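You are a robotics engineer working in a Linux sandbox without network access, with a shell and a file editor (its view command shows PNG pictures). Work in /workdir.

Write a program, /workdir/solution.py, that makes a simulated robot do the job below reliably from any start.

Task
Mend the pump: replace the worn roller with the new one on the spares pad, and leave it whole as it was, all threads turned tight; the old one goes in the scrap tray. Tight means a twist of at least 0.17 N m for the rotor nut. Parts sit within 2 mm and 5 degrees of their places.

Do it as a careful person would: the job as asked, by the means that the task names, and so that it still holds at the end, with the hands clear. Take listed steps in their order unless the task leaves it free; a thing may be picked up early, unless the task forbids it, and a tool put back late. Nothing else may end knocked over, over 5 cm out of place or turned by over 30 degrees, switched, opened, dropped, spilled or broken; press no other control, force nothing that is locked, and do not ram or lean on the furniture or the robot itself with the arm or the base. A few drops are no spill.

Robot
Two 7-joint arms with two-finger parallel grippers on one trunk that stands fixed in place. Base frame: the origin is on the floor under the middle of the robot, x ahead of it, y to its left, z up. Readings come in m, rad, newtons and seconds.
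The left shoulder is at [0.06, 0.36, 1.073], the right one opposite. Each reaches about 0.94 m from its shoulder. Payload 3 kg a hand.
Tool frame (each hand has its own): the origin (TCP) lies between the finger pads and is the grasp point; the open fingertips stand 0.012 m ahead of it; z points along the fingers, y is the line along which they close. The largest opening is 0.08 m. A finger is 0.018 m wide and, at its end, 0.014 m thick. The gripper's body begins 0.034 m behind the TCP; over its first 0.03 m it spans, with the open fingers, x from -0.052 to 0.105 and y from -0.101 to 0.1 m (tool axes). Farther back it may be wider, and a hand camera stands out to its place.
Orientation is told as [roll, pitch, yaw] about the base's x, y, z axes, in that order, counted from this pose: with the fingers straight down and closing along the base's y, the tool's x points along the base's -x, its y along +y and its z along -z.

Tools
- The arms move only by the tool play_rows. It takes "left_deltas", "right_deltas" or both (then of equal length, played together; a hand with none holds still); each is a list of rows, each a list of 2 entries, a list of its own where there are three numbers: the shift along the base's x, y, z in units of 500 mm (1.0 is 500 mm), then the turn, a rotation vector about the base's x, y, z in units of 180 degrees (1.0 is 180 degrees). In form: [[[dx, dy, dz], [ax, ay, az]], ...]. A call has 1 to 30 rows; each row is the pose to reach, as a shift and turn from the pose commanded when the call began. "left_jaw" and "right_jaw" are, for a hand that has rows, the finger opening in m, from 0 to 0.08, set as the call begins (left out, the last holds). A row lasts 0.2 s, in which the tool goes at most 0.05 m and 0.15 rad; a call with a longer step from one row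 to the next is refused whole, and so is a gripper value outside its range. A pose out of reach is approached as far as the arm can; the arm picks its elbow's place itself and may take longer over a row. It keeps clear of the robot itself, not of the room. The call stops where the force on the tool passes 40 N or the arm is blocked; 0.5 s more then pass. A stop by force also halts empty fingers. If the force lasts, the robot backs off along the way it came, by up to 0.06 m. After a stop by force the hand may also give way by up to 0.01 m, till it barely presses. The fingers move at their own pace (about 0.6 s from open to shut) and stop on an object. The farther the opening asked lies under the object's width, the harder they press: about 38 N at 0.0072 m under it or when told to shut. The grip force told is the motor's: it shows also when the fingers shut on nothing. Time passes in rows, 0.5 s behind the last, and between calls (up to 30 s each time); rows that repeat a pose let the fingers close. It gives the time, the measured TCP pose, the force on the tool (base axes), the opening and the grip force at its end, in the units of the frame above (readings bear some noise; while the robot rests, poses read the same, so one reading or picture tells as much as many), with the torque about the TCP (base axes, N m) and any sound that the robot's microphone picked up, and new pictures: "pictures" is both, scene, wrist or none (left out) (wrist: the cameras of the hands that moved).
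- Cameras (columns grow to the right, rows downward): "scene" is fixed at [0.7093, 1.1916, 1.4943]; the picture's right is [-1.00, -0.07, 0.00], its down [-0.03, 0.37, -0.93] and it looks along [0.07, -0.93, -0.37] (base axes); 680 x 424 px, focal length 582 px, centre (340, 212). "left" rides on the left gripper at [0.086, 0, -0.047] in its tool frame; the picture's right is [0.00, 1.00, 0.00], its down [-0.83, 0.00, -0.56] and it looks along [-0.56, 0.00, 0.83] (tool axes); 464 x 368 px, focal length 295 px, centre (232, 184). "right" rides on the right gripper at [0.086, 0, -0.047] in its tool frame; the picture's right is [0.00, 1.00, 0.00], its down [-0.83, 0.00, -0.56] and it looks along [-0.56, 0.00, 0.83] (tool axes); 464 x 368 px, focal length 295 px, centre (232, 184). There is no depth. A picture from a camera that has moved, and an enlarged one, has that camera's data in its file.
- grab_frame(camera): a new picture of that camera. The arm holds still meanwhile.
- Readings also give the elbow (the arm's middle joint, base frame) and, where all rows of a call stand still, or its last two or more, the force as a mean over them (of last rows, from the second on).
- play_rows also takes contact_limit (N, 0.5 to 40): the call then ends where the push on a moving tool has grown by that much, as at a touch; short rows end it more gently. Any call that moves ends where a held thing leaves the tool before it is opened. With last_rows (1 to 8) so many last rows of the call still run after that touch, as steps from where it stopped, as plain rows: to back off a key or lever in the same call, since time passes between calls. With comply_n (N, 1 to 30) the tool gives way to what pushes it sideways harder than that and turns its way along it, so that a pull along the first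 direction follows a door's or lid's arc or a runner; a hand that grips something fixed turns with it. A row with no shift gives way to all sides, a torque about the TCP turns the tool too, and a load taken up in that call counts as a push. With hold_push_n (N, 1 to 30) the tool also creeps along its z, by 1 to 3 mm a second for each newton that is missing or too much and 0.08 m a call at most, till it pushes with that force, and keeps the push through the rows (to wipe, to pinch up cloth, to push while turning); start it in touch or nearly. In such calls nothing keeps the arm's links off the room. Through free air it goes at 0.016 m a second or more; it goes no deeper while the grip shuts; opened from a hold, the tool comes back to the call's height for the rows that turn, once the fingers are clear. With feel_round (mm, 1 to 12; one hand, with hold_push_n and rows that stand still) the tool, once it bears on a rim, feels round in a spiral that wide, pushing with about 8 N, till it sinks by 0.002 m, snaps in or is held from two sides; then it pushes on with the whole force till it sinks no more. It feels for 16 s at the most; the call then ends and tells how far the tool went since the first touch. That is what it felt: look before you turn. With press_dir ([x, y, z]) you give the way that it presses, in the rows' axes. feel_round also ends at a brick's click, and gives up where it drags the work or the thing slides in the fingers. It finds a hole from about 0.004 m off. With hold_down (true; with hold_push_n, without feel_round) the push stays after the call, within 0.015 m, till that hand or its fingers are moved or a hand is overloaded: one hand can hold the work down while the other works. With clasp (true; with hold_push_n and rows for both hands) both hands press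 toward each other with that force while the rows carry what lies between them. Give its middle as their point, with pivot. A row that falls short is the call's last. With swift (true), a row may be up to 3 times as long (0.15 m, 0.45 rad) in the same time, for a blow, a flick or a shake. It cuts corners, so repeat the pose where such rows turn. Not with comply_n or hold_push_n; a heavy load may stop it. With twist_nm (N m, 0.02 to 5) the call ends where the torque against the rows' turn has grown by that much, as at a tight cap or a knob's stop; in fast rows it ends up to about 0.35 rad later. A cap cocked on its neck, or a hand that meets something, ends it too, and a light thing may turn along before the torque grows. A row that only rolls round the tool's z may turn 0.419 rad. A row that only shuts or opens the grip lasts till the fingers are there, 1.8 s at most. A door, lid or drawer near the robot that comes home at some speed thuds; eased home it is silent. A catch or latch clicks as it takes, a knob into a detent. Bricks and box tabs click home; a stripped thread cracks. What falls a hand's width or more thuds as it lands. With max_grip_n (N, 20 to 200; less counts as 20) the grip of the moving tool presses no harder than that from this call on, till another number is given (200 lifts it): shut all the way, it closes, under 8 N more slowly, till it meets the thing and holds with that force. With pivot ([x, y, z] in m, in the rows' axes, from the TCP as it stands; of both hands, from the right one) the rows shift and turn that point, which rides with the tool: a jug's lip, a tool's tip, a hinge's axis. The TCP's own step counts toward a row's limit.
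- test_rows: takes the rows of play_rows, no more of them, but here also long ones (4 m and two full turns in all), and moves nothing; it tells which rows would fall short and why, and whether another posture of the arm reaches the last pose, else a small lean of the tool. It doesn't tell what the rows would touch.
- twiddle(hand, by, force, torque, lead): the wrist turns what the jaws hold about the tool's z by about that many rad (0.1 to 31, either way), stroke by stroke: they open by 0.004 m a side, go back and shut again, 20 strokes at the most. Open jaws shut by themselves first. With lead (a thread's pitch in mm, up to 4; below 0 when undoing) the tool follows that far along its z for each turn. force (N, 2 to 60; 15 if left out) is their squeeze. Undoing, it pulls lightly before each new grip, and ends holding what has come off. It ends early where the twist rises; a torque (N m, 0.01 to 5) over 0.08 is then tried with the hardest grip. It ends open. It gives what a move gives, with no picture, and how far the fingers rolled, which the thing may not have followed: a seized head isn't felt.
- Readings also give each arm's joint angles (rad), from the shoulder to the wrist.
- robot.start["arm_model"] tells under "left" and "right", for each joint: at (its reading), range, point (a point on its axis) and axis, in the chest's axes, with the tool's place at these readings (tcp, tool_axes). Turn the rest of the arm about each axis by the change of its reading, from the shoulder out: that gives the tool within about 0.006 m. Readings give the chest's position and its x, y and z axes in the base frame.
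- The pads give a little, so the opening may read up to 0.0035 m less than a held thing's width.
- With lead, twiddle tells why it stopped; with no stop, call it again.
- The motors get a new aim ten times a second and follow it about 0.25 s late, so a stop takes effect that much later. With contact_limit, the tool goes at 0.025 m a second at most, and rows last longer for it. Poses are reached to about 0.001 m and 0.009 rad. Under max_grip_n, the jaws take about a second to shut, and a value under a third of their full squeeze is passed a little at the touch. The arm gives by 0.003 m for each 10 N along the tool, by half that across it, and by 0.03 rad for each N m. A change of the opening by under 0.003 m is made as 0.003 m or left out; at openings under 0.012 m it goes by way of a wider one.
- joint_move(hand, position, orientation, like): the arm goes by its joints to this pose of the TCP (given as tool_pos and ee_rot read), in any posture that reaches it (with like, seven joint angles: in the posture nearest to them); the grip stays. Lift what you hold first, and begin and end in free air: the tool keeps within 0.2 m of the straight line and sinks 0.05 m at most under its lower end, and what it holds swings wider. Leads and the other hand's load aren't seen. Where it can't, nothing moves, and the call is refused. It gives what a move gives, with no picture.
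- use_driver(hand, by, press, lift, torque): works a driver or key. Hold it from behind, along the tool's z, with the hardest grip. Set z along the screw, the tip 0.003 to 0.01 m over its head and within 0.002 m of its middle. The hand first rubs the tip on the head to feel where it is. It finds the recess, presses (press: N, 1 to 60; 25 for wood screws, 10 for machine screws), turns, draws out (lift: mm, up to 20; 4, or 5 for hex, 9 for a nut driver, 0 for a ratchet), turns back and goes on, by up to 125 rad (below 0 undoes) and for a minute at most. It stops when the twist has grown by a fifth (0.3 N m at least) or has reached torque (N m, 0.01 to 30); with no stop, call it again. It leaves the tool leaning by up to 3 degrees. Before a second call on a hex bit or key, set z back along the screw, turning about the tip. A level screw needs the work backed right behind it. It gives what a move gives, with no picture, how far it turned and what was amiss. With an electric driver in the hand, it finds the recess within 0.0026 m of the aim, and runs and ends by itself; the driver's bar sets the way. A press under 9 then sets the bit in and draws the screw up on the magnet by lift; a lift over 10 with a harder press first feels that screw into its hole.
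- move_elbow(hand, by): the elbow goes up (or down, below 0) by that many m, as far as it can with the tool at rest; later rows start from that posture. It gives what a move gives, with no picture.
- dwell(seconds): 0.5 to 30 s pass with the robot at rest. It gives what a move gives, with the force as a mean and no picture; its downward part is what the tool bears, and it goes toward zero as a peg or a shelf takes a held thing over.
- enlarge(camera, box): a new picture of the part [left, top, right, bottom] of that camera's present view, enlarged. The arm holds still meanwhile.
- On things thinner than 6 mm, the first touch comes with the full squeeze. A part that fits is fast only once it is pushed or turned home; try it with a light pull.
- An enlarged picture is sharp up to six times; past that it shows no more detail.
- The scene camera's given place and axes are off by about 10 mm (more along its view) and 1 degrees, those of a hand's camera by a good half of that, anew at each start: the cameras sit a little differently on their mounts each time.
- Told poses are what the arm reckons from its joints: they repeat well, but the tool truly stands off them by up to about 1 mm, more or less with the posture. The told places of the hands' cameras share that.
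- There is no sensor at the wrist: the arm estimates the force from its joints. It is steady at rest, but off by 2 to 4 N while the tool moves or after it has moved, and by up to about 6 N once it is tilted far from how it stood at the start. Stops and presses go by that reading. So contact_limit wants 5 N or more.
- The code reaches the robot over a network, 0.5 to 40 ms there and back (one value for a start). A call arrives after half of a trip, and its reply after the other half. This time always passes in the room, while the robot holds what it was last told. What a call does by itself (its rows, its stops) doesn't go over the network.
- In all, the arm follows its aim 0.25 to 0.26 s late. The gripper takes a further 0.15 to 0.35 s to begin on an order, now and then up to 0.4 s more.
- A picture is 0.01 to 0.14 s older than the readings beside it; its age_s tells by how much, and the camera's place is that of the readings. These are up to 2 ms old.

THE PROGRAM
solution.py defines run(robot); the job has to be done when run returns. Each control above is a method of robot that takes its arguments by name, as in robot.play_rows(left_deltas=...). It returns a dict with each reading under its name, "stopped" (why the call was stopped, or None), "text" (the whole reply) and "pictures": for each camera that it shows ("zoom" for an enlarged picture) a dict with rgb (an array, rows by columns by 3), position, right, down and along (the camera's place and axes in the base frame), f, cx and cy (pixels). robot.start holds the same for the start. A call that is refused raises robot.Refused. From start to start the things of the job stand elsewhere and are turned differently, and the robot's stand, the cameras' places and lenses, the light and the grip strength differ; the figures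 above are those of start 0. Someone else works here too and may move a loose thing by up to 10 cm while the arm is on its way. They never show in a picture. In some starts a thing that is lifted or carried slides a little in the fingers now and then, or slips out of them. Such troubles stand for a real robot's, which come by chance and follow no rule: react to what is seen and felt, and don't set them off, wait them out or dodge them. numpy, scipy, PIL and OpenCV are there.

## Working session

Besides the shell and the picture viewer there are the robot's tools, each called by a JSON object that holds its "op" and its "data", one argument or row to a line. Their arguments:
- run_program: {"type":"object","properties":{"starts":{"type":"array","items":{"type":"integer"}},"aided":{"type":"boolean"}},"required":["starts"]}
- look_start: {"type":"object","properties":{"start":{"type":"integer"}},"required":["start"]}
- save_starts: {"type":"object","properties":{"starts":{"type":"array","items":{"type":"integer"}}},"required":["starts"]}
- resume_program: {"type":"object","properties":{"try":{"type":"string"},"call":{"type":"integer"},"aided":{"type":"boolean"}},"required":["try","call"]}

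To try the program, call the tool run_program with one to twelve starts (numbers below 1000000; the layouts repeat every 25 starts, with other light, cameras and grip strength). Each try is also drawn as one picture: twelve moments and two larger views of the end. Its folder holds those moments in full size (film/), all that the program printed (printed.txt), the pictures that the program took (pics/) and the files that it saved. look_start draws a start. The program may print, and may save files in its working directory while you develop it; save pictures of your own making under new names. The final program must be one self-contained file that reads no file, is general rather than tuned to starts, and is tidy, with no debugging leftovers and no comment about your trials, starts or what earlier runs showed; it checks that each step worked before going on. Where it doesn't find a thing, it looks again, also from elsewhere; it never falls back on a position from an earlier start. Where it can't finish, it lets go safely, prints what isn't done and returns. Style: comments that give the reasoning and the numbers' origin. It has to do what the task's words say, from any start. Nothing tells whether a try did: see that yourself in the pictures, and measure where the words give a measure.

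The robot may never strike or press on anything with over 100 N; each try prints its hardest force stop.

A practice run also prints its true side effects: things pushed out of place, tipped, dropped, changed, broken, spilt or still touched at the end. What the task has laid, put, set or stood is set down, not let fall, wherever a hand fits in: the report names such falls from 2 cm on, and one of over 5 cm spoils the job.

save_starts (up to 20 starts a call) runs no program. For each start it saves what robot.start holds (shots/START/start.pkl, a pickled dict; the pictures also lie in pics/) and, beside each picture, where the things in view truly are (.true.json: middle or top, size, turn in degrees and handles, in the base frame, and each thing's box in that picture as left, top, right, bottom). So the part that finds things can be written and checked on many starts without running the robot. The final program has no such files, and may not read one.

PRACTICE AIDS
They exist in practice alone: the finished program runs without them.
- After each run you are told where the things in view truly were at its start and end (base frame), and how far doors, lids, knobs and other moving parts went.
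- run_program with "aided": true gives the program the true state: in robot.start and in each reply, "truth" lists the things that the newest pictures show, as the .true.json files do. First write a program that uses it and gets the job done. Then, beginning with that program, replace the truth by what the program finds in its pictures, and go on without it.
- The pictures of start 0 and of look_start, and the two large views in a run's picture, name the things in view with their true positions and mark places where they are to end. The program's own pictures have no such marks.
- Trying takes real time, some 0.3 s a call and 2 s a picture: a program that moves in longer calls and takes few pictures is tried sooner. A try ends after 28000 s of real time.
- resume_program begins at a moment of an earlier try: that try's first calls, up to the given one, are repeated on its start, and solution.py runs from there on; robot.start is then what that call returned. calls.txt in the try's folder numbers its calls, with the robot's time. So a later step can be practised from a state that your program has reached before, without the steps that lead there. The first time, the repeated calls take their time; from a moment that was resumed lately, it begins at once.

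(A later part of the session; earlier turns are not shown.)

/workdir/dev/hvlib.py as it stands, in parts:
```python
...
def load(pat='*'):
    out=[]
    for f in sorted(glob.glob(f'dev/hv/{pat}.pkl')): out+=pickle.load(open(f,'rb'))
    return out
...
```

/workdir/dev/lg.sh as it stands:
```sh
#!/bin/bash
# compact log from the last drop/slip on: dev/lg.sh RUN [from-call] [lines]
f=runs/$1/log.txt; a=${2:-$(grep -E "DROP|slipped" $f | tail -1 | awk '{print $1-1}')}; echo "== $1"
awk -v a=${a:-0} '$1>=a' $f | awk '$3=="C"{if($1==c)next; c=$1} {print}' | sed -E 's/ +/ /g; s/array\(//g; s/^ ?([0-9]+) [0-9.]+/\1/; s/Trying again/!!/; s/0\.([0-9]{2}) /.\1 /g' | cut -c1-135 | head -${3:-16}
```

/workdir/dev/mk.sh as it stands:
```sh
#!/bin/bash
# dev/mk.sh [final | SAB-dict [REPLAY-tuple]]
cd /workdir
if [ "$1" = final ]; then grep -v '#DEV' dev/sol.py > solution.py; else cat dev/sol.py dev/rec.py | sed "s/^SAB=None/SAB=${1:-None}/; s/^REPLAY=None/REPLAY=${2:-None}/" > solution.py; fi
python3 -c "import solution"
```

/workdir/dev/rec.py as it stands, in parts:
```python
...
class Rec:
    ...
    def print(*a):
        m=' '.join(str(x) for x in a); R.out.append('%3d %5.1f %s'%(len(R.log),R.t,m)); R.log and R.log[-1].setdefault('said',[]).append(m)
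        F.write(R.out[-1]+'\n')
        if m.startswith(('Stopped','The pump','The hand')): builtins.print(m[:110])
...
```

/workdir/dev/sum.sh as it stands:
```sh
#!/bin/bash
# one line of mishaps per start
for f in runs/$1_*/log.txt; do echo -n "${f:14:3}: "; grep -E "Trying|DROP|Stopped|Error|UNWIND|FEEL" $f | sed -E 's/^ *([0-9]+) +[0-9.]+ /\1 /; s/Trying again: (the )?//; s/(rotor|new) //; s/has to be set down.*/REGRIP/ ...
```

{"op": "run_program", "data": {
  "starts": [270,271,272,273,274,275,276,277,278,279,280,281]
}}

```text
start 270: the program ran to its end; ended at 617 s after 368 calls; force stops 0; side effects: none; picture: runs/049_start270/film.png
truly, at the start (base frame, m): roller middle [0.717, 0.094, 0.947], turned -90.0 degrees; roller middle [0.717, 0.046, 0.947], turned -90.0 degrees; roller middle [0.734, 0.206, 0.884], turned -14.0 degrees; rotor plate middle [0.696, 0.07, 0.969], turned -90.0 degrees; rotor nut middle [0.703, 0.07, 0.984], turned -90.0 degrees; pump guard middle [0.703, 0.07, 0.972], turned -90.0 degrees; worn roller middle [0.675, 0.07, 0.947], turned -90.0 degrees; scrap top [0.668, -0.13, 0.874], turned -90.0 degrees; scrap tray middle [0.668, -0.13, 0.882], turned -90.0 degrees
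truly, at the end (base frame, m): roller middle [0.717, 0.094, 0.947], turned -90.0 degrees; roller middle [0.717, 0.046, 0.947], turned -90.0 degrees; roller middle [0.675, 0.07, 0.947], turned 67.0 degrees; pump guard middle [0.703, 0.07, 0.972], turned -90.0 degrees; worn roller middle [0.67, -0.131, 0.888], turned -90.0 degrees; scrap top [0.668, -0.13, 0.874], turned -90.0 degrees
truly, parts that move: left lab cupboard door turns from 0 (shut) to 108 (open) degrees: 0 at the start, 0 to 0 on the way, 0 at the end; right lab cupboard door turns from 0 (shut) to 108 (open) degrees: 0 at the start, 0 to 0 on the way, 0 at the end
The pump is mended.

start 271: the program ran to its end; ended at 619 s after 364 calls; force stops 0; side effects: none; picture: runs/049_start271/film.png
truly, at the start (base frame, m): roller middle [0.717, 0.094, 0.947], turned -90.0 degrees; roller middle [0.717, 0.046, 0.947], turned -90.0 degrees; roller middle [0.698, 0.314, 0.884], turned -107.0 degrees; rotor plate middle [0.696, 0.07, 0.969], turned -90.0 degrees; rotor nut middle [0.703, 0.07, 0.984], turned -90.0 degrees; pump guard middle [0.703, 0.07, 0.972], turned -90.0 degrees; worn roller middle [0.675, 0.07, 0.947], turned -90.0 degrees; scrap top [0.668, -0.13, 0.874], turned -90.0 degrees; spares pad middle [0.658, 0.25, 0.871], turned -90.0 degrees; peristaltic pump middle [0.695, 0.07, 0.93], turned -90.0 degrees
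truly, at the end (base frame, m): roller middle [0.717, 0.094, 0.947], turned -90.0 degrees; roller middle [0.717, 0.046, 0.947], turned -90.0 degrees; roller middle [0.675, 0.07, 0.947], turned 163.0 degrees; rotor plate middle [0.696, 0.07, 0.969], turned -90.0 degrees; rotor nut middle [0.703, 0.07, 0.984], turned 160.0 degrees; pump guard middle [0.703, 0.07, 0.972], turned -90.0 degrees; worn roller middle [0.672, -0.132, 0.888], turned -90.0 degrees; scrap top [0.668, -0.13, 0.874], turned -90.0 degrees
truly, parts that move: left lab cupboard door turns from 0 (shut) to 108 (open) degrees: 0 at the start, 0 to 0 on the way, 0 at the end; right lab cupboard door turns from 0 (shut) to 108 (open) degrees: 0 at the start, 0 to 0 on the way, 0 at the end
The pump is mended.

start 272: the program ran to its end; ended at 656 s after 384 calls; force stops 0; side effects: none; picture: runs/049_start272/film.png
truly, at the start (base frame, m): roller middle [0.817, 0.144, 0.947], turned -90.0 degrees; roller middle [0.817, 0.096, 0.947], turned -90.0 degrees; roller middle [0.83, 0.359, 0.884], turned 130.0 degrees; rotor plate middle [0.796, 0.12, 0.969], turned -90.0 degrees; rotor nut middle [0.803, 0.12, 0.984], turned -90.0 degrees; pump guard middle [0.803, 0.12, 0.972], turned -90.0 degrees; worn roller middle [0.775, 0.12, 0.947], turned -90.0 degrees; scrap top [0.768, -0.08, 0.874], turned -90.0 degrees; scrap tray middle [0.768, -0.08, 0.882], turned -90.0 degrees
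truly, at the end (base frame, m): roller middle [0.817, 0.144, 0.947], turned -90.0 degrees; roller middle [0.817, 0.096, 0.947], turned -90.0 degrees; roller middle [0.775, 0.12, 0.947], turned 40.0 degrees; rotor plate middle [0.796, 0.12, 0.969], turned -90.0 degrees; rotor nut middle [0.803, 0.12, 0.984], turned 160.0 degrees; pump guard middle [0.803, 0.12, 0.972], turned -90.0 degrees; worn roller middle [0.774, -0.079, 0.888], turned -90.0 degrees; scrap top [0.768, -0.08, 0.874], turned -90.0 degrees
truly, parts that move: left lab cupboard door turns from 0 (shut) to 108 (open) degrees: 0 at the start, 0 to 0 on the way, 0 at the end; right lab cupboard door turns from 0 (shut) to 108 (open) degrees: 0 at the start, 0 to 0 on the way, 0 at the end
The pump is mended.

start 273: the program ran to its end; ended at 623 s after 363 calls; force stops 0; side effects: none; picture: runs/049_start273/film.png
truly, at the start (base frame, m): roller middle [0.717, 0.144, 0.947], turned -90.0 degrees; roller middle [0.717, 0.096, 0.947], turned -90.0 degrees; roller middle [0.733, 0.246, 0.884], turned -133.0 degrees; rotor plate middle [0.696, 0.12, 0.969], turned -90.0 degrees; rotor nut middle [0.703, 0.12, 0.984], turned -90.0 degrees; pump guard middle [0.703, 0.12, 0.972], turned -90.0 degrees; worn roller middle [0.675, 0.12, 0.947], turned -90.0 degrees; scrap top [0.668, -0.08, 0.874], turned -90.0 degrees; scrap tray middle [0.668, -0.08, 0.882], turned -90.0 degrees; spares pad middle [0.658, 0.3, 0.871], turned -90.0 degrees; peristaltic pump middle [0.695, 0.12, 0.93], turned -90.0 degrees
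truly, at the end (base frame, m): roller middle [0.717, 0.144, 0.947], turned -90.0 degrees; roller middle [0.717, 0.096, 0.947], turned -90.0 degrees; roller middle [0.675, 0.12, 0.947], turned -44.0 degrees; rotor plate middle [0.695, 0.12, 0.969], turned -90.0 degrees; pump guard middle [0.703, 0.12, 0.972], turned -90.0 degrees; worn roller middle [0.669, -0.081, 0.888], turned -91.0 degrees; scrap top [0.669, -0.081, 0.874], turned -90.0 degrees; spares pad middle [0.658, 0.3, 0.871], turned -90.0 degrees
truly, parts that move: left lab cupboard door turns from 0 (shut) to 108 (open) degrees: 0 at the start, 0 to 0 on the way, 0 at the end; right lab cupboard door turns from 0 (shut) to 108 (open) degrees: 0 at the start, 0 to 0 on the way, 0 at the end
The pump is mended.

start 274: the program ran to its end; ended at 641 s after 381 calls; force stops 0; side effects: none; picture: runs/049_start274/film.png
truly, at the start (base frame, m): roller middle [0.717, 0.044, 0.947], turned -90.0 degrees; roller middle [0.717, -0.004, 0.947], turned -90.0 degrees; roller middle [0.773, 0.141, 0.884], turned 175.0 degrees; rotor plate middle [0.696, 0.02, 0.969], turned -90.0 degrees; rotor nut middle [0.703, 0.02, 0.984], turned -90.0 degrees; pump guard middle [0.703, 0.02, 0.972], turned -90.0 degrees; worn roller middle [0.675, 0.02, 0.947], turned -90.0 degrees; scrap top [0.668, -0.18, 0.874], turned -90.0 degrees; scrap tray middle [0.668, -0.18, 0.882], turned -90.0 degrees; spares pad middle [0.658, 0.2, 0.871], turned -90.0 degrees; peristaltic pump middle [0.695, 0.02, 0.93], turned -90.0 degrees
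truly, at the end (base frame, m): roller middle [0.717, 0.044, 0.947], turned -90.0 degrees; roller middle [0.675, 0.02, 0.947], turned -96.0 degrees; rotor plate middle [0.696, 0.02, 0.969], turned -90.0 degrees; rotor nut middle [0.703, 0.02, 0.984], turned 159.0 degrees; pump guard middle [0.703, 0.02, 0.972], turned -90.0 degrees; worn roller middle [0.671, -0.178, 0.888], turned -89.0 degrees; scrap top [0.669, -0.18, 0.874], turned -90.0 degrees
truly, parts that move: left lab cupboard door turns from 0 (shut) to 108 (open) degrees: 0 at the start, 0 to 0 on the way, 0 at the end; right lab cupboard door turns from 0 (shut) to 108 (open) degrees: 0 at the start, 0 to 0 on the way, 0 at the end
The pump is mended.

start 275: the program ran to its end; ended at 659 s after 383 calls; force stops 0; side effects: none; picture: runs/049_start275/film.png
truly, at the start (base frame, m): roller middle [0.817, 0.144, 0.947], turned -90.0 degrees; roller middle [0.817, 0.096, 0.947], turned -90.0 degrees; roller middle [0.851, 0.29, 0.884], turned 70.0 degrees; rotor plate middle [0.796, 0.12, 0.969], turned -90.0 degrees; rotor nut middle [0.803, 0.12, 0.984], turned -90.0 degrees; pump guard middle [0.803, 0.12, 0.972], turned -90.0 degrees; worn roller middle [0.775, 0.12, 0.947], turned -90.0 degrees; scrap top [0.768, -0.08, 0.874], turned -90.0 degrees; spares pad middle [0.758, 0.3, 0.871], turned -90.0 degrees
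truly, at the end (base frame, m): roller middle [0.817, 0.144, 0.947], turned -90.0 degrees; roller middle [0.817, 0.096, 0.947], turned -90.0 degrees; roller middle [0.775, 0.12, 0.947], turned 50.0 degrees; rotor plate middle [0.796, 0.12, 0.969], turned -90.0 degrees; rotor nut middle [0.803, 0.12, 0.984], turned 162.0 degrees; pump guard middle [0.803, 0.12, 0.972], turned -90.0 degrees; worn roller middle [0.772, -0.078, 0.888], turned -89.0 degrees; scrap top [0.768, -0.08, 0.874], turned -90.0 degrees
truly, parts that move: left lab cupboard door turns from 0 (shut) to 108 (open) degrees: 0 at the start, 0 to 0 on the way, 0 at the end; right lab cupboard door turns from 0 (shut) to 108 (open) degrees: 0 at the start, 0 to 0 on the way, 0 at the end
The pump is mended.

start 276: the program ran to its end; ended at 657 s after 370 calls; force stops 0; side effects: none; picture: runs/049_start276/film.png
truly, at the start (base frame, m): roller middle [0.717, -0.006, 0.947], turned -90.0 degrees; roller middle [0.717, -0.054, 0.947], turned -90.0 degrees; roller middle [0.753, 0.168, 0.884], turned -36.0 degrees; rotor plate middle [0.696, -0.03, 0.969], turned -90.0 degrees; rotor nut middle [0.703, -0.03, 0.984], turned -90.0 degrees; pump guard middle [0.703, -0.03, 0.972], turned -90.0 degrees; worn roller middle [0.675, -0.03, 0.947], turned -90.0 degrees; scrap top [0.668, -0.23, 0.874], turned -90.0 degrees; spares pad middle [0.658, 0.15, 0.871], turned -90.0 degrees; scrap tray middle [0.668, -0.23, 0.882], turned -90.0 degrees
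truly, at the end (base frame, m): roller middle [0.717, -0.006, 0.947], turned -90.0 degrees; roller middle [0.675, -0.03, 0.947], turned -36.0 degrees; rotor plate middle [0.695, -0.03, 0.969], turned -90.0 degrees; rotor nut middle [0.703, -0.03, 0.984], turned 0.0 degrees; pump guard middle [0.703, -0.03, 0.972], turned -90.0 degrees; worn roller middle [0.67, -0.228, 0.888], turned -50.0 degrees; scrap top [0.668, -0.23, 0.874], turned -90.0 degrees
truly, parts that move: left lab cupboard door turns from 0 (shut) to 108 (open) degrees: 0 at the start, 0 to 0 on the way, 0 at the end; right lab cupboard door turns from 0 (shut) to 108 (open) degrees: 0 at the start, 0 to 0 on the way, 0 at the end
The pump is mended.

start 277: the program ran to its end; ended at 652 s after 371 calls; force stops 0; side effects: none; picture: runs/049_start277/film.png
truly, at the start (base frame, m): roller middle [0.817, 0.144, 0.947], turned -90.0 degrees; roller middle [0.817, 0.096, 0.947], turned -90.0 degrees; roller middle [0.744, 0.235, 0.884], turned -115.0 degrees; rotor plate middle [0.796, 0.12, 0.969], turned -90.0 degrees; rotor nut middle [0.803, 0.12, 0.984], turned -90.0 degrees; pump guard middle [0.803, 0.12, 0.972], turned -90.0 degrees; worn roller middle [0.775, 0.12, 0.947], turned -90.0 degrees; scrap top [0.768, -0.08, 0.874], turned -90.0 degrees; scrap tray middle [0.768, -0.08, 0.882], turned -90.0 degrees
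truly, at the end (base frame, m): roller middle [0.817, 0.144, 0.947], turned -90.0 degrees; roller middle [0.817, 0.096, 0.947], turned -90.0 degrees; roller middle [0.775, 0.12, 0.947], turned -54.0 degrees; rotor plate middle [0.796, 0.12, 0.969], turned -90.0 degrees; rotor nut middle [0.803, 0.12, 0.984], turned 159.0 degrees; pump guard middle [0.803, 0.12, 0.972], turned -89.0 degrees; worn roller middle [0.772, -0.08, 0.888], turned -90.0 degrees; scrap top [0.768, -0.08, 0.874], turned -90.0 degrees
truly, parts that move: left lab cupboard door turns from 0 (shut) to 108 (open) degrees: 0 at the start, 0 to 0 on the way, 0 at the end; right lab cupboard door turns from 0 (shut) to 108 (open) degrees: 0 at the start, 0 to 0 on the way, 0 at the end
The pump is mended.

start 278: the program ran to its end; ended at 648 s after 372 calls; force stops 0; side effects: none; picture: runs/049_start278/film.png
truly, at the start (base frame, m): roller middle [0.717, 0.144, 0.947], turned -90.0 degrees; roller middle [0.717, 0.096, 0.947], turned -90.0 degrees; roller middle [0.786, 0.242, 0.884], turned 120.0 degrees; rotor plate middle [0.696, 0.12, 0.969], turned -90.0 degrees; rotor nut middle [0.703, 0.12, 0.984], turned -90.0 degrees; pump guard middle [0.703, 0.12, 0.972], turned -90.0 degrees; worn roller middle [0.675, 0.12, 0.947], turned -90.0 degrees; scrap top [0.668, -0.08, 0.874], turned -90.0 degrees; spares pad middle [0.658, 0.3, 0.871], turned -90.0 degrees; scrap tray middle [0.668, -0.08, 0.882], turned -90.0 degrees; peristaltic pump middle [0.695, 0.12, 0.93], turned -90.0 degrees
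truly, at the end (base frame, m): roller middle [0.675, 0.12, 0.947], turned -151.0 degrees; rotor plate middle [0.696, 0.12, 0.969], turned -90.0 degrees; rotor nut middle [0.703, 0.12, 0.984], turned 88.0 degrees; pump guard middle [0.703, 0.12, 0.972], turned -90.0 degrees; worn roller middle [0.669, -0.081, 0.888], turned -90.0 degrees; scrap top [0.668, -0.08, 0.874], turned -90.0 degrees; spares pad middle [0.658, 0.3, 0.871], turned -90.0 degrees
truly, parts that move: left lab cupboard door turns from 0 (shut) to 108 (open) degrees: 0 at the start, 0 to 0 on the way, 0 at the end; right lab cupboard door turns from 0 (shut) to 108 (open) degrees: 0 at the start, 0 to 0 on the way, 0 at the end
The pump is mended.

start 279: the program ran to its end; ended at 636 s after 371 calls; force stops 0; side effects: none; picture: runs/049_start279/film.png
truly, at the start (base frame, m): roller middle [0.767, -0.006, 0.947], turned -90.0 degrees; roller middle [0.767, -0.054, 0.947], turned -90.0 degrees; roller middle [0.747, -0.146, 0.884], turned 105.0 degrees; rotor plate middle [0.746, -0.03, 0.969], turned -90.0 degrees; rotor nut middle [0.753, -0.03, 0.984], turned -90.0 degrees; pump guard middle [0.753, -0.03, 0.972], turned -90.0 degrees; worn roller middle [0.725, -0.03, 0.947], turned -90.0 degrees; scrap top [0.718, -0.23, 0.874], turned -90.0 degrees; scrap tray middle [0.718, -0.23, 0.882], turned -90.0 degrees
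truly, at the end (base frame, m): roller middle [0.767, -0.006, 0.947], turned -90.0 degrees; roller middle [0.767, -0.054, 0.947], turned -90.0 degrees; roller middle [0.725, -0.03, 0.947], turned 25.0 degrees; rotor plate middle [0.746, -0.03, 0.969], turned -90.0 degrees; rotor nut middle [0.753, -0.03, 0.984], turned 147.0 degrees; pump guard middle [0.753, -0.03, 0.972], turned -89.0 degrees; worn roller middle [0.72, -0.229, 0.888], turned -49.0 degrees; scrap top [0.719, -0.23, 0.874], turned -90.0 degrees
truly, parts that move: right lab cupboard door turns from 0 (shut) to 108 (open) degrees: 0 at the start, 0 to 0 on the way, 0 at the end
The pump is mended.

start 280: the program ran to its end; ended at 703 s after 418 calls; force stops 0; side effects: none; picture: runs/049_start280/film.png
truly, at the start (base frame, m): roller middle [0.767, 0.144, 0.947], turned -90.0 degrees; roller middle [0.767, 0.096, 0.947], turned -90.0 degrees; roller middle [0.673, 0.226, 0.884], turned 121.0 degrees; rotor plate middle [0.746, 0.12, 0.969], turned -90.0 degrees; rotor nut middle [0.753, 0.12, 0.984], turned -90.0 degrees; pump guard middle [0.753, 0.12, 0.972], turned -90.0 degrees; worn roller middle [0.725, 0.12, 0.947], turned -90.0 degrees; scrap top [0.718, -0.08, 0.874], turned -90.0 degrees; scrap tray middle [0.718, -0.08, 0.882], turned -90.0 degrees; spares pad middle [0.708, 0.3, 0.871], turned -90.0 degrees; peristaltic pump middle [0.745, 0.12, 0.93], turned -90.0 degrees
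truly, at the end (base frame, m): roller middle [0.766, 0.096, 0.947], turned -90.0 degrees; roller middle [0.725, 0.12, 0.947], turned 162.0 degrees; rotor plate middle [0.745, 0.12, 0.969], turned -90.0 degrees; rotor nut middle [0.753, 0.12, 0.984], turned 157.0 degrees; pump guard middle [0.753, 0.12, 0.972], turned -89.0 degrees; worn roller middle [0.72, -0.08, 0.888], turned -90.0 degrees; scrap top [0.718, -0.08, 0.874], turned -90.0 degrees
truly, parts that move: left lab cupboard door turns from 0 (shut) to 108 (open) degrees: 0 at the start, 0 to 0 on the way, 0 at the end; right lab cupboard door turns from 0 (shut) to 108 (open) degrees: 0 at the start, 0 to 0 on the way, 0 at the end
The pump is mended.

start 281: the program ran to its end; ended at 847 s after 480 calls; force stops 0; side effects: none; picture: runs/049_start281/film.png
truly, at the start (base frame, m): roller middle [0.767, 0.144, 0.947], turned -90.0 degrees; roller middle [0.767, 0.096, 0.947], turned -90.0 degrees; roller middle [0.665, 0.224, 0.884], turned 156.0 degrees; rotor plate middle [0.746, 0.12, 0.969], turned -90.0 degrees; rotor nut middle [0.753, 0.12, 0.984], turned -90.0 degrees; pump guard middle [0.753, 0.12, 0.972], turned -90.0 degrees; worn roller middle [0.725, 0.12, 0.947], turned -90.0 degrees; scrap top [0.718, -0.08, 0.874], turned -90.0 degrees; spares pad middle [0.708, 0.3, 0.871], turned -90.0 degrees; scrap tray middle [0.718, -0.08, 0.882], turned -90.0 degrees; peristaltic pump middle [0.745, 0.12, 0.93], turned -90.0 degrees
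truly, at the end (base frame, m): roller middle [0.767, 0.144, 0.947], turned -90.0 degrees; roller middle [0.767, 0.096, 0.947], turned -90.0 degrees; roller middle [0.725, 0.12, 0.947], turned -173.0 degrees; rotor plate middle [0.746, 0.12, 0.969], turned -90.0 degrees; rotor nut middle [0.753, 0.12, 0.984], turned -36.0 degrees; pump guard middle [0.753, 0.12, 0.972], turned -91.0 degrees; worn roller middle [0.72, -0.081, 0.888], turned -90.0 degrees; scrap top [0.718, -0.08, 0.874], turned -90.0 degrees
truly, parts that move: left lab cupboard door turns from 0 (shut) to 108 (open) degrees: 0 at the start, 0 to 0 on the way, 0 at the end; right lab cupboard door turns from 0 (shut) to 108 (open) degrees: 0 at the start, 0 to 0 on the way, 0 at the end
The pump is mended.
```

```bash
cd /workdir; dev/sum.sh 049; dev/lg.sh 049_start281 "" 22; grep -c FEEL runs/049*/log.txt | tr '\n' ' '; grep -h " T " runs/049*/log.txt | awk '{print $NF}' | tr '\n' ' '
```

```text
270: 198 FEEL stopped in row 8 (left hand): it sank and;
271: 200 FEEL stopped in row 8 (left hand): it sank and;
272: 
273: 
274: 
275: 
276: 
277: 
278: 242 nut MOVED;
279: 
280: 363 guard SLIP;
281: 265 nut SLIP;286 nut SLIP;328 nut SLIP;343 nut MOVED;
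== 049_start281
328 !!: the rotor nut slipped out of the fingers.
336 C rotor nut [0.774 0.261 .87 ] 0.41
340 E rotor nut 31:13/28:15 38:14/35:16 73:18/84:20 ([0.7757, 0.2582, 0.8845]), [-0.64, 0.77, 0.01]))
340 P rotor nut [0.773 0.261 .89 ] [-50. -34. -0.] cost 1.56 1.66
343 M rotor nut [0.7775 0.2558 0.8844] d[-2.7 3. ] yaw 2.217 q0.43
343 !!: the rotor nut is no longer where it was.
348 E rotor nut 35:12/22:13 45:13/23:14 53:14/81:19 ([0.7769, 0.2577, 0.882 ]), [-0.66, 0.75, -0.01]))
348 P rotor nut [0.772 0.263 0.888] [130. 51. -2.] cost 1.39 1.59
352 M rotor nut [0.7814 0.2526 0.8821] d[-0.1 0.1] yaw 2.170 q0.80
356 P rotor nut [0.705 0.293 .89 ] [-40. -30. -0.] [0.708 .29 0.892] [-40. 0. 0.] cost .55 0.55
363 M rotor plate [0.7528 .12 0.9612] d[-0.1 -0.1] yaw -0.005 q0.78
367 E rotor nut 94:25/51:18 ([0.7068, 0.2922, 0.8802]), [0., 0., 1.]))
367 P rotor nut [0.707 0.292 0.887] [10. 0. 0.] cost .28 0.28
370 M rotor nut [0.707 0.2921 0.8732] d[ 0.2 -0.1] yaw -0.797 q0.97
382 L rotor nut 0.5 0.5
385 pull 0.0 -3.2
433 T .00 stopped in row 12 (left hand): the torque grew by the amount f44.1 -0.09
443 T .00 stopped in row 6 (left hand): the torque grew by the amount f44.4 -0.21
449 G rotor nut 0.9922 None
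453 M rotor nut [0.753 0.1197 0.9772] d[ 0.2 -0.3] yaw 0.000 q0.81
457 E guard 80:20 ([0.8345, 0.4501, 0.9222]), [0., 0., 1.]))
457 P guard [0.835 .45 0.967] [0. 0. 0.] cost .28 0.28
runs/049_start270/log.txt:1 runs/049_start271/log.txt:1 runs/049_start272/log.txt:0 runs/049_start273/log.txt:0 runs/049_start274/log.txt:0 runs/049_start275/log.txt:0 runs/049_start276/log.txt:0 runs/049_start277/log.txt:0 runs/049_start278/log.txt:0 runs/049_start279/log.txt:0 runs/049_start280/log.txt:0 runs/049_start281/log.txt:0 0.16 -0.19 -0.11 0.07 0.04 -0.03 -0.3 -0.27 0.12 -0.05 -0.05 0.2 -0.01 -0.15 0.18 -0.2 -0.16 0.04 -0.23 -0.15 -0.03 -0.31 -0.32 -0.06 -0.26 0.12 -0.02 -0.11 -0.08 -0.13 -0.24 -0.09 -0.21 
```

```bash
cd /workdir; dev/mk.sh "dict(p=0.12,parts=['guard','plate'],seed=5)"
```

```text
(no output)
```

{"op": "run_program", "data": {
  "starts": [207,208,209,210,211,213,214,215],
  "aided": true
}}

```text
start 207: the program ran to its end; ended at 933 s after 562 calls; force stops 0; side effects: none; picture: runs/050_start207/film.png
truly, at the start (base frame, m): roller middle [0.717, -0.006, 0.947], turned -90.0 degrees; roller middle [0.717, -0.054, 0.947], turned -90.0 degrees; roller middle [0.587, 0.105, 0.884], turned 175.0 degrees; rotor plate middle [0.696, -0.03, 0.969], turned -90.0 degrees; rotor nut middle [0.703, -0.03, 0.984], turned -90.0 degrees; pump guard middle [0.703, -0.03, 0.972], turned -90.0 degrees; worn roller middle [0.675, -0.03, 0.947], turned -90.0 degrees; scrap top [0.668, -0.23, 0.874], turned -90.0 degrees; spares pad middle [0.658, 0.15, 0.871], turned -90.0 degrees; scrap tray middle [0.668, -0.23, 0.882], turned -90.0 degrees; peristaltic pump middle [0.695, -0.03, 0.93], turned -90.0 degrees
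truly, at the end (base frame, m): roller middle [0.716, -0.006, 0.947], turned -89.0 degrees; roller middle [0.716, -0.055, 0.947], turned -90.0 degrees; roller middle [0.674, -0.031, 0.947], turned 174.0 degrees; rotor plate middle [0.695, -0.031, 0.969], turned -90.0 degrees; rotor nut middle [0.702, -0.03, 0.984], turned 171.0 degrees; pump guard middle [0.702, -0.03, 0.972], turned -90.0 degrees; worn roller middle [0.669, -0.231, 0.888], turned -89.0 degrees; scrap top [0.669, -0.229, 0.874], turned -90.0 degrees
truly, parts that move: left lab cupboard door turns from 0 (shut) to 108 (open) degrees: 0 at the start, 0 to 0 on the way, 0 at the end; right lab cupboard door turns from 0 (shut) to 108 (open) degrees: 0 at the start, 0 to 0 on the way, 0 at the end
The pump is mended.

start 208: the program ran to its end; ended at 619 s after 343 calls; force stops 0; side effects: pp plate on the floor; picture: runs/050_start208/film.png
truly, at the start (base frame, m): roller middle [0.717, -0.056, 0.947], turned -90.0 degrees; roller middle [0.717, -0.104, 0.947], turned -90.0 degrees; roller middle [0.584, -0.061, 0.884], turned -66.0 degrees; rotor plate middle [0.696, -0.08, 0.969], turned -90.0 degrees; rotor nut middle [0.703, -0.08, 0.984], turned -90.0 degrees; pump guard middle [0.703, -0.08, 0.972], turned -90.0 degrees; worn roller middle [0.675, -0.08, 0.947], turned -90.0 degrees; scrap top [0.668, -0.28, 0.874], turned -90.0 degrees; spares pad middle [0.658, 0.1, 0.871], turned -90.0 degrees; peristaltic pump middle [0.695, -0.08, 0.93], turned -90.0 degrees
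truly, at the end (base frame, m): roller middle [0.717, -0.056, 0.947], turned -90.0 degrees; roller middle [0.717, -0.104, 0.947], turned -90.0 degrees; roller middle [0.675, -0.08, 0.947], turned -66.0 degrees; rotor plate middle [0.555, -0.089, 0.008], turned 138.0 degrees; rotor nut middle [0.659, 0.096, 0.88], turned -35.0 degrees; pump guard middle [0.767, -0.442, 0.922], turned -89.0 degrees; worn roller middle [0.67, -0.279, 0.888], turned -100.0 degrees; scrap top [0.668, -0.28, 0.874], turned -90.0 degrees; scrap tray middle [0.668, -0.28, 0.882], turned -90.0 degrees
truly, parts that move: left lab cupboard door turns from 0 (shut) to 108 (open) degrees: 0 at the start, 0 to 0 on the way, 0 at the end; right lab cupboard door turns from 0 (shut) to 108 (open) degrees: 0 at the start, 0 to 0 on the way, 0 at the end
Stopped: the rotor plate is not to be found. Not done: refit the rotor plate; refit and tighten the rotor nut;

start 209: the program ran to its end; ended at 331 s after 187 calls; force stops 0; side effects: none; picture: runs/050_start209/film.png
truly, at the start (base frame, m): roller middle [0.717, 0.094, 0.947], turned -90.0 degrees; roller middle [0.717, 0.046, 0.947], turned -90.0 degrees; roller middle [0.715, 0.347, 0.884], turned -115.0 degrees; rotor plate middle [0.696, 0.07, 0.969], turned -90.0 degrees; rotor nut middle [0.703, 0.07, 0.984], turned -90.0 degrees; pump guard middle [0.703, 0.07, 0.972], turned -90.0 degrees; worn roller middle [0.675, 0.07, 0.947], turned -90.0 degrees; scrap top [0.668, -0.13, 0.874], turned -90.0 degrees; scrap tray middle [0.668, -0.13, 0.882], turned -90.0 degrees; spares pad middle [0.658, 0.25, 0.871], turned -90.0 degrees
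truly, at the end (base frame, m): roller middle [0.717, 0.094, 0.947], turned -90.0 degrees; roller middle [0.804, 0.515, 0.884], turned -76.0 degrees; rotor plate middle [0.696, 0.07, 0.969], turned -90.0 degrees; rotor nut middle [0.703, 0.07, 0.984], turned -90.0 degrees; pump guard middle [0.744, 0.449, 0.923], turned 177.0 degrees; worn roller middle [0.675, 0.07, 0.947], turned -90.0 degrees; scrap top [0.668, -0.13, 0.874], turned -90.0 degrees
Stopped: the guard is not to be found. Not done: take the guard off; undo the rotor nut; take the rotor plate

start 210: the program ran to its end; ended at 930 s after 539 calls; force stops 0; side effects: none; picture: runs/050_start210/film.png
truly, at the start (base frame, m): roller middle [0.717, 0.044, 0.947], turned -90.0 degrees; roller middle [0.717, -0.004, 0.947], turned -90.0 degrees; roller middle [0.606, 0.219, 0.886], turned -72.0 degrees; rotor plate middle [0.696, 0.02, 0.969], turned -90.0 degrees; rotor nut middle [0.703, 0.02, 0.984], turned -90.0 degrees; pump guard middle [0.703, 0.02, 0.972], turned -90.0 degrees; worn roller middle [0.675, 0.02, 0.947], turned -90.0 degrees; scrap top [0.668, -0.18, 0.874], turned -90.0 degrees; spares pad middle [0.649, 0.196, 0.871], turned -97.0 degrees; scrap tray middle [0.668, -0.18, 0.882], turned -90.0 degrees
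truly, at the end (base frame, m): pump guard middle [0.703, 0.02, 0.972], turned -91.0 degrees; worn roller middle [0.669, -0.178, 0.888], turned -89.0 degrees; scrap top [0.668, -0.18, 0.874], turned -90.0 degrees
truly, parts that move: left lab cupboard door turns from 0 (shut) to 108 (open) degrees: 0 at the start, 0 to 0 on the way, 0 at the end; right lab cupboard door turns from 0 (shut) to 108 (open) degrees: 0 at the start, 0 to 0 on the way, 0 at the end
The pump is mended.

start 211: the program ran to its end; ended at 983 s after 556 calls; force stops 0; side effects: none; picture: runs/050_start211/film.png
truly, at the start (base frame, m): roller middle [0.767, -0.006, 0.947], turned -90.0 degrees; roller middle [0.767, -0.054, 0.947], turned -90.0 degrees; roller middle [0.696, 0.078, 0.884], turned 15.0 degrees; rotor plate middle [0.746, -0.03, 0.969], turned -90.0 degrees; rotor nut middle [0.753, -0.03, 0.984], turned -90.0 degrees; pump guard middle [0.753, -0.03, 0.972], turned -90.0 degrees; worn roller middle [0.725, -0.03, 0.947], turned -90.0 degrees; scrap top [0.718, -0.23, 0.874], turned -90.0 degrees; spares pad middle [0.708, 0.15, 0.871], turned -90.0 degrees; peristaltic pump middle [0.745, -0.03, 0.93], turned -90.0 degrees
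truly, at the end (base frame, m): roller middle [0.767, -0.006, 0.947], turned -90.0 degrees; roller middle [0.767, -0.054, 0.947], turned -90.0 degrees; roller middle [0.725, -0.03, 0.947], turned 75.0 degrees; rotor plate middle [0.756, -0.024, 0.969], turned 150.0 degrees; rotor nut middle [0.753, -0.03, 0.984], turned 97.0 degrees; pump guard middle [0.753, -0.03, 0.972], turned -95.0 degrees; worn roller middle [0.669, -0.21, 0.888], turned -113.0 degrees; scrap top [0.697, -0.22, 0.874], turned -84.0 degrees
truly, parts that move: right lab cupboard door turns from 0 (shut) to 108 (open) degrees: 0 at the start, 0 to 0 on the way, 0 at the end; left lab cupboard door turns from 0 (shut) to 108 (open) degrees: 0 at the start, 0 to 0 on the way, 0 at the end
The pump is mended.

start 213: the program ran to its end; ended at 312 s after 176 calls; force stops 0; side effects: none; picture: runs/050_start213/film.png
truly, at the start (base frame, m): roller middle [0.717, -0.056, 0.947], turned -90.0 degrees; roller middle [0.717, -0.104, 0.947], turned -90.0 degrees; roller middle [0.745, 0.088, 0.884], turned -171.0 degrees; rotor plate middle [0.696, -0.08, 0.969], turned -90.0 degrees; rotor nut middle [0.703, -0.08, 0.984], turned -90.0 degrees; pump guard middle [0.703, -0.08, 0.972], turned -90.0 degrees; worn roller middle [0.675, -0.08, 0.947], turned -90.0 degrees; scrap top [0.668, -0.28, 0.874], turned -90.0 degrees; scrap tray middle [0.668, -0.28, 0.882], turned -90.0 degrees; peristaltic pump middle [0.695, -0.08, 0.93], turned -90.0 degrees; spares pad middle [0.658, 0.1, 0.871], turned -90.0 degrees
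truly, at the end (base frame, m): roller middle [0.717, -0.056, 0.947], turned -90.0 degrees; roller middle [0.717, -0.104, 0.947], turned -90.0 degrees; roller middle [0.745, 0.088, 0.884], turned -171.0 degrees; rotor plate middle [0.667, -0.196, 0.88], turned 50.0 degrees; rotor nut middle [0.658, 0.095, 0.88], turned -37.0 degrees; pump guard middle [0.758, -0.443, 0.922], turned -91.0 degrees; worn roller middle [0.675, -0.08, 0.947], turned -90.0 degrees; scrap top [0.668, -0.282, 0.874], turned -90.0 degrees; scrap tray middle [0.668, -0.282, 0.882], turned -90.0 degrees
truly, parts that move: left lab cupboard door turns from 0 (shut) to 108 (open) degrees: 0 at the start, 0 to 0 on the way, 0 at the end
Stopped: the rotor plate lies where the hand can't get at it. Not done: take the rotor plate off; put the worn

start 214: the program ran to its end; ended at 831 s after 505 calls; force stops 0; side effects: none; picture: runs/050_start214/film.png
truly, at the start (base frame, m): roller middle [0.717, 0.144, 0.947], turned -90.0 degrees; roller middle [0.717, 0.096, 0.947], turned -90.0 degrees; roller middle [0.761, 0.404, 0.884], turned -140.0 degrees; rotor plate middle [0.696, 0.12, 0.969], turned -90.0 degrees; rotor nut middle [0.703, 0.12, 0.984], turned -90.0 degrees; pump guard middle [0.703, 0.12, 0.972], turned -90.0 degrees; worn roller middle [0.675, 0.12, 0.947], turned -90.0 degrees; scrap top [0.668, -0.08, 0.874], turned -90.0 degrees; scrap tray middle [0.668, -0.08, 0.882], turned -90.0 degrees; spares pad middle [0.658, 0.3, 0.871], turned -90.0 degrees; peristaltic pump middle [0.695, 0.12, 0.93], turned -90.0 degrees
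truly, at the end (base frame, m): roller middle [0.717, 0.096, 0.947], turned -90.0 degrees; roller middle [0.675, 0.12, 0.947], turned -102.0 degrees; rotor plate middle [0.696, 0.12, 0.969], turned -90.0 degrees; rotor nut middle [0.703, 0.12, 0.984], turned 161.0 degrees; pump guard middle [0.703, 0.12, 0.972], turned -90.0 degrees; worn roller middle [0.671, -0.082, 0.888], turned -91.0 degrees; scrap top [0.668, -0.08, 0.874], turned -90.0 degrees; spares pad middle [0.658, 0.3, 0.871], turned -90.0 degrees
truly, parts that move: left lab cupboard door turns from 0 (shut) to 108 (open) degrees: 0 at the start, 0 to 0 on the way, 0 at the end; right lab cupboard door turns from 0 (shut) to 108 (open) degrees: 0 at the start, 0 to 0 on the way, 0 at the end
The pump is mended.

start 215: the program ran to its end; ended at 881 s after 529 calls; force stops 0; side effects: none; picture: runs/050_start215/film.png
truly, at the start (base frame, m): roller middle [0.717, 0.144, 0.947], turned -90.0 degrees; roller middle [0.717, 0.096, 0.947], turned -90.0 degrees; roller middle [0.613, 0.391, 0.884], turned -53.0 degrees; rotor plate middle [0.696, 0.12, 0.969], turned -90.0 degrees; rotor nut middle [0.703, 0.12, 0.984], turned -90.0 degrees; pump guard middle [0.703, 0.12, 0.972], turned -90.0 degrees; worn roller middle [0.675, 0.12, 0.947], turned -90.0 degrees; scrap top [0.668, -0.08, 0.874], turned -90.0 degrees; scrap tray middle [0.668, -0.08, 0.882], turned -90.0 degrees; spares pad middle [0.658, 0.3, 0.871], turned -90.0 degrees; peristaltic pump middle [0.695, 0.12, 0.93], turned -90.0 degrees
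truly, at the end (base frame, m): roller middle [0.716, 0.144, 0.947], turned -90.0 degrees; roller middle [0.716, 0.096, 0.947], turned -90.0 degrees; roller middle [0.675, 0.12, 0.947], turned -42.0 degrees; rotor plate middle [0.695, 0.12, 0.969], turned -90.0 degrees; rotor nut middle [0.703, 0.12, 0.984], turned 162.0 degrees; pump guard middle [0.703, 0.12, 0.972], turned -94.0 degrees; worn roller middle [0.67, -0.08, 0.888], turned -90.0 degrees; scrap top [0.668, -0.08, 0.874], turned -90.0 degrees; spares pad middle [0.658, 0.3, 0.871], turned -90.0 degrees
truly, parts that move: left lab cupboard door turns from 0 (shut) to 108 (open) degrees: 0 at the start, 0 to 0 on the way, 0 at the end; right lab cupboard door turns from 0 (shut) to 108 (open) degrees: 0 at the start, 0 to 0 on the way, 0 at the end
The pump is mended.
```

```bash
cd /workdir; dev/sum.sh 050; dev/lg.sh 050_start209 "" 20; dev/lg.sh 050_start213 "" 14; dev/lg.sh 050_start208 "" 5; grep -h DROP runs/050_start21[15]/log.txt
```

```text
207: 64 guard SLIP;149 nut SLIP;188 plate SLIP;291 plate SLIP;461 guard SLIP;476 guard MOVED;503 guard SLIP;
208: 61 guard SLIP;160 plate SLIP;264 plate SLIP;338 Stopped: the plate is not to be found. Not don;
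209: 62 guard SLIP;184 Stopped: the guard is not to be found. Not don;
210: 62 guard SLIP;82 guard SLIP;179 plate SLIP;259 FEEL stopped in row 8 (left hand): it sank and;286 plate SLIP;301 plate MOVED;479 guard SLIP;
211: 60 guard SLIP;80 guard SLIP;186 plate SLIP;308 plate SLIP;351 plate REGRIP;498 guard SLIP;
213: 63 guard SLIP;160 plate SLIP;172 there is no room for the hand at the plate;172 Stopped: the plate lies where the hand can't g;
214: 62 guard SLIP;164 plate SLIP;233 roller REGRIP;285 plate SLIP;448 guard SLIP;
215: 64 guard SLIP;85 guard SLIP;158 arm fell short of its pose;197 plate SLIP;301 plate SLIP;471 guard SLIP;
== 050_start209
61 P guard [0.658 .44 0.967] [0. 0. 0.] [0.658 .44 0.972] [0. 0. 0.] cost .90 0.90
61 DROP guard [-0.015 0.116 0.136]
62 !!: the guard slipped out of the fingers.
70 C guard [0.562 .22 0.885] 0.37
74 E guard 0:7 0:9 False
74 true [0.744, 0.449, 0.923] tilt 155 yaw 177.0 REJECTED
78 E guard 0:7 0:8 False
78 true [0.744, 0.449, 0.923] tilt 155 yaw 177.0 REJECTED
82 E guard 0:6 0:6 False
82 true [0.744, 0.449, 0.923] tilt 155 yaw 177.0 REJECTED
86 E guard 34:8 31:11 False
86 true [0.744, 0.449, 0.923] tilt 155 yaw 177.0 REJECTED
90 E guard 0:5 0:4 False
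90 true [0.744, 0.449, 0.923] tilt 155 yaw 177.0 REJECTED
94 E guard 44:16 28:15 False
94 true [0.744, 0.449, 0.923] tilt 155 yaw 177.0 REJECTED
98 E guard 0:4 28:6 False
98 true [0.744, 0.449, 0.923] tilt 155 yaw 177.0 REJECTED
124 C guard [.58 0.485 .87 ] 0.57
128 E guard 0:3 0:6 False
== 050_start213
159 P rotor plate [ 0.767 -0.233 0.889] [-20. 0. 0.] [ 0.767 -0.233 0.894] [-20. 0. 0.] cost .17 0.17
159 DROP rotor plate [ 0.044 -0.103 0.135]
160 !!: the rotor plate slipped out of the fingers.
168 C rotor plate [ 0.675 -0.199 .87 ] 0.63
172 E rotor plate 39:34/41:37 54:52/74:62 41:28/43:34 66:58/42:35 75:63/54:52 55:52/75:63 ([ 0.6721, -0.1999, 0.882 ]), [ 0.01, -0.3 , 
172 true [0.667, -0.196, 0.88] tilt 161 yaw 50.0 ok
172 !!: there is no room for the hand at the rotor plate.
172 Stopped: the rotor plate lies where the hand can't get at it. Not done: take the rotor plate off; put the worn roller in the scrap 
999 rss 520 MB
== 050_start208
263 DROP rotor plate [-0. -0. 0.134]
264 !!: the rotor plate slipped out of the fingers.
276 E rotor plate 0:39/0:31 0:39/0:33 0:39/0:35 0:41/0:37 0:43/0:36 0:45/0:37 False
276 true [0.555, -0.089, 0.008] tilt 180 yaw 138.0 REJECTED
280 E rotor plate 0:16/0:14 0:19/0:19 0:17/0:18 0:25/0:23 0:24/0:17 0:21/0:17 False
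 79 135.4 DROP guard [-0.001 -0.001  0.134]
185 320.4 DROP rotor plate [ 0.042 -0.086  0.134]
307 550.1 DROP rotor plate [-0.057  0.18   0.098]
497 883.9 DROP guard [ 0.032 -0.192  0.135]
 63 110.1 DROP guard [0.08  0.153 0.134]
196 331.5 DROP rotor plate [0.113 0.113 0.134]
300 503.0 DROP rotor plate [0.113 0.113 0.114]
470 791.1 DROP guard [0.101 0.194 0.135]
```

```bash
cd /workdir; dev/lg.sh 050_start215 135 12; sed -n 152,160p runs/050_start215/calls.txt | cut -c1-250; python3 - <<'E'
import pickle,numpy as np
D=pickle.load(open('/workdir/runs/050_start215/data.pkl','rb')); L=D['log']
for i in range(150,160):
    l=L[i]; r=l['rep']; k=l['args']; h='left' if 'left_deltas' in k else 'right'
    if l['call']=='play_rows': print(i+1,h,len(k[h+'_deltas']),np.round(np.array(k[h+'_deltas'][-1][0])*500,1),np.round(np.array(k[h+'_deltas'][-1][1])*180),r[h+'_tool_pos'],r[h+'_ee_rot'],r[h+'_joint angles'],r['stopped'])
E
```

```text
== 050_start215
158 !!: the arm fell short of its pose.
161 M rotor nut [0.7026 0.1202 0.9824] d[0. 0.4] yaw 0.000 q1.00
177 pull 2.9 -0.8
180 P rotor nut [0.706 0.242 0.884] [-90. 0. 0.] [0.706 0.242 0.889] [-90. 0. 0.] cost .15 0.25
187 M rotor plate [0.7023 0.1204 0.9613] d[-0.3 0.2] yaw -0.003 q0.79
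190 M rotor plate [0.7021 0.1201 0.9613] d[-0.2 -0.3] yaw -0.005 q0.73
196 P rotor plate [0.816 0.234 0.889] [80. 0. 0.] [0.816 0.234 0.894] [80. 0. 0.] cost .19 0.19
196 DROP rotor plate [0.113 0.113 0.134]
197 !!: the rotor plate slipped out of the fingers.
205 C rotor plate [0.814 0.234 .87 ] 0.85
209 E rotor plate 93:72/83:55 ([0.8122, 0.2336, 0.8783]), [0., 0., 1.]))
209 true [0.812, 0.226, 0.878] tilt 0 yaw -12.0 ok
152 253.9 s play_rows
153 255.0 s play_rows
154 258.3 s play_rows
155 260.1 s play_rows
156 263.4 s play_rows
157 264.1 s play_rows
158 264.8 s play_rows
159 265.5 s play_rows
160 266.2 s play_rows
151 left 1 [-0.4 -0.4  0.8] [ 0. -0.  0.] [0.7021, 0.1199, 0.9959] [-0.005, -0.004, 2.51] [-0.197, 0.599, 0.7, 1.564, -0.419, 1.134, -3.176] None
152 left 2 [0. 0. 0.] [0. 0. 0.] [0.7023, 0.1205, 0.9958] [-0.005, -0.004, 2.51] [-0.199, 0.6, 0.7, 1.564, -0.419, 1.134, -3.176] None
153 left 14 [0.  0.  0.8] [  0.   0. 305.] [0.703, 0.1207, 0.9967] [-0.003, -0.006, 1.555] [0.469, 0.489, -0.136, 1.581, 0.066, 1.075, 1.873] None
154 left 2 [0. 0. 0.] [0. 0. 0.] [0.703, 0.1207, 0.9967] [-0.004, -0.005, 1.557] [0.469, 0.49, -0.134, 1.58, 0.066, 1.075, 1.876] None
155 left 14 [0. 0. 0.] [  -0.   -0. -305.] [0.7023, 0.1196, 0.9967] [-0.003, 0.003, 2.505] [-0.19, 0.59, 0.688, 1.569, -0.407, 1.124, -3.189] None
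156 left 1 [ 0.3  0.3 -0.3] [-0.  0.  0.] [0.7021, 0.1201, 0.9965] [0.002, -0.007, 2.51] [-0.188, 0.595, 0.686, 1.56, -0.401, 1.138, -3.189] None
157 left 1 [ 0.5 -0.2 -0.1] [-0. -0. -0.] [0.7026, 0.1205, 0.997] [0.0, 0.006, 2.505] [-0.194, 0.592, 0.688, 1.569, -0.403, 1.122, -3.192] None
158 left 1 [-0.  -0.6 -0.6] [0. 0. 0.] [0.7024, 0.118, 0.9954] [-0.005, -0.007, 2.501] [-0.182, 0.599, 0.684, 1.559, -0.41, 1.136, -3.189] None
159 left 1 [ 0.  0. 32.] [-0. -0.  0.] [0.7032, 0.1201, 1.0276] [0.003, 0.002, 2.511] [-0.195, 0.565, 0.702, 1.525, -0.377, 1.189, -3.203] None
160 left 27 [-0.6 -0.2 23.8] [   0.   -0. -144.] [0.7027, 0.1185, 1.0517] [0.0, 0.002, -0.002] [0.251, 0.45, 0.134, 1.496, -0.061, 1.201, 0.394] None
```

```bash
cd /workdir; dev/mk.sh
```

```text
(no output)
```

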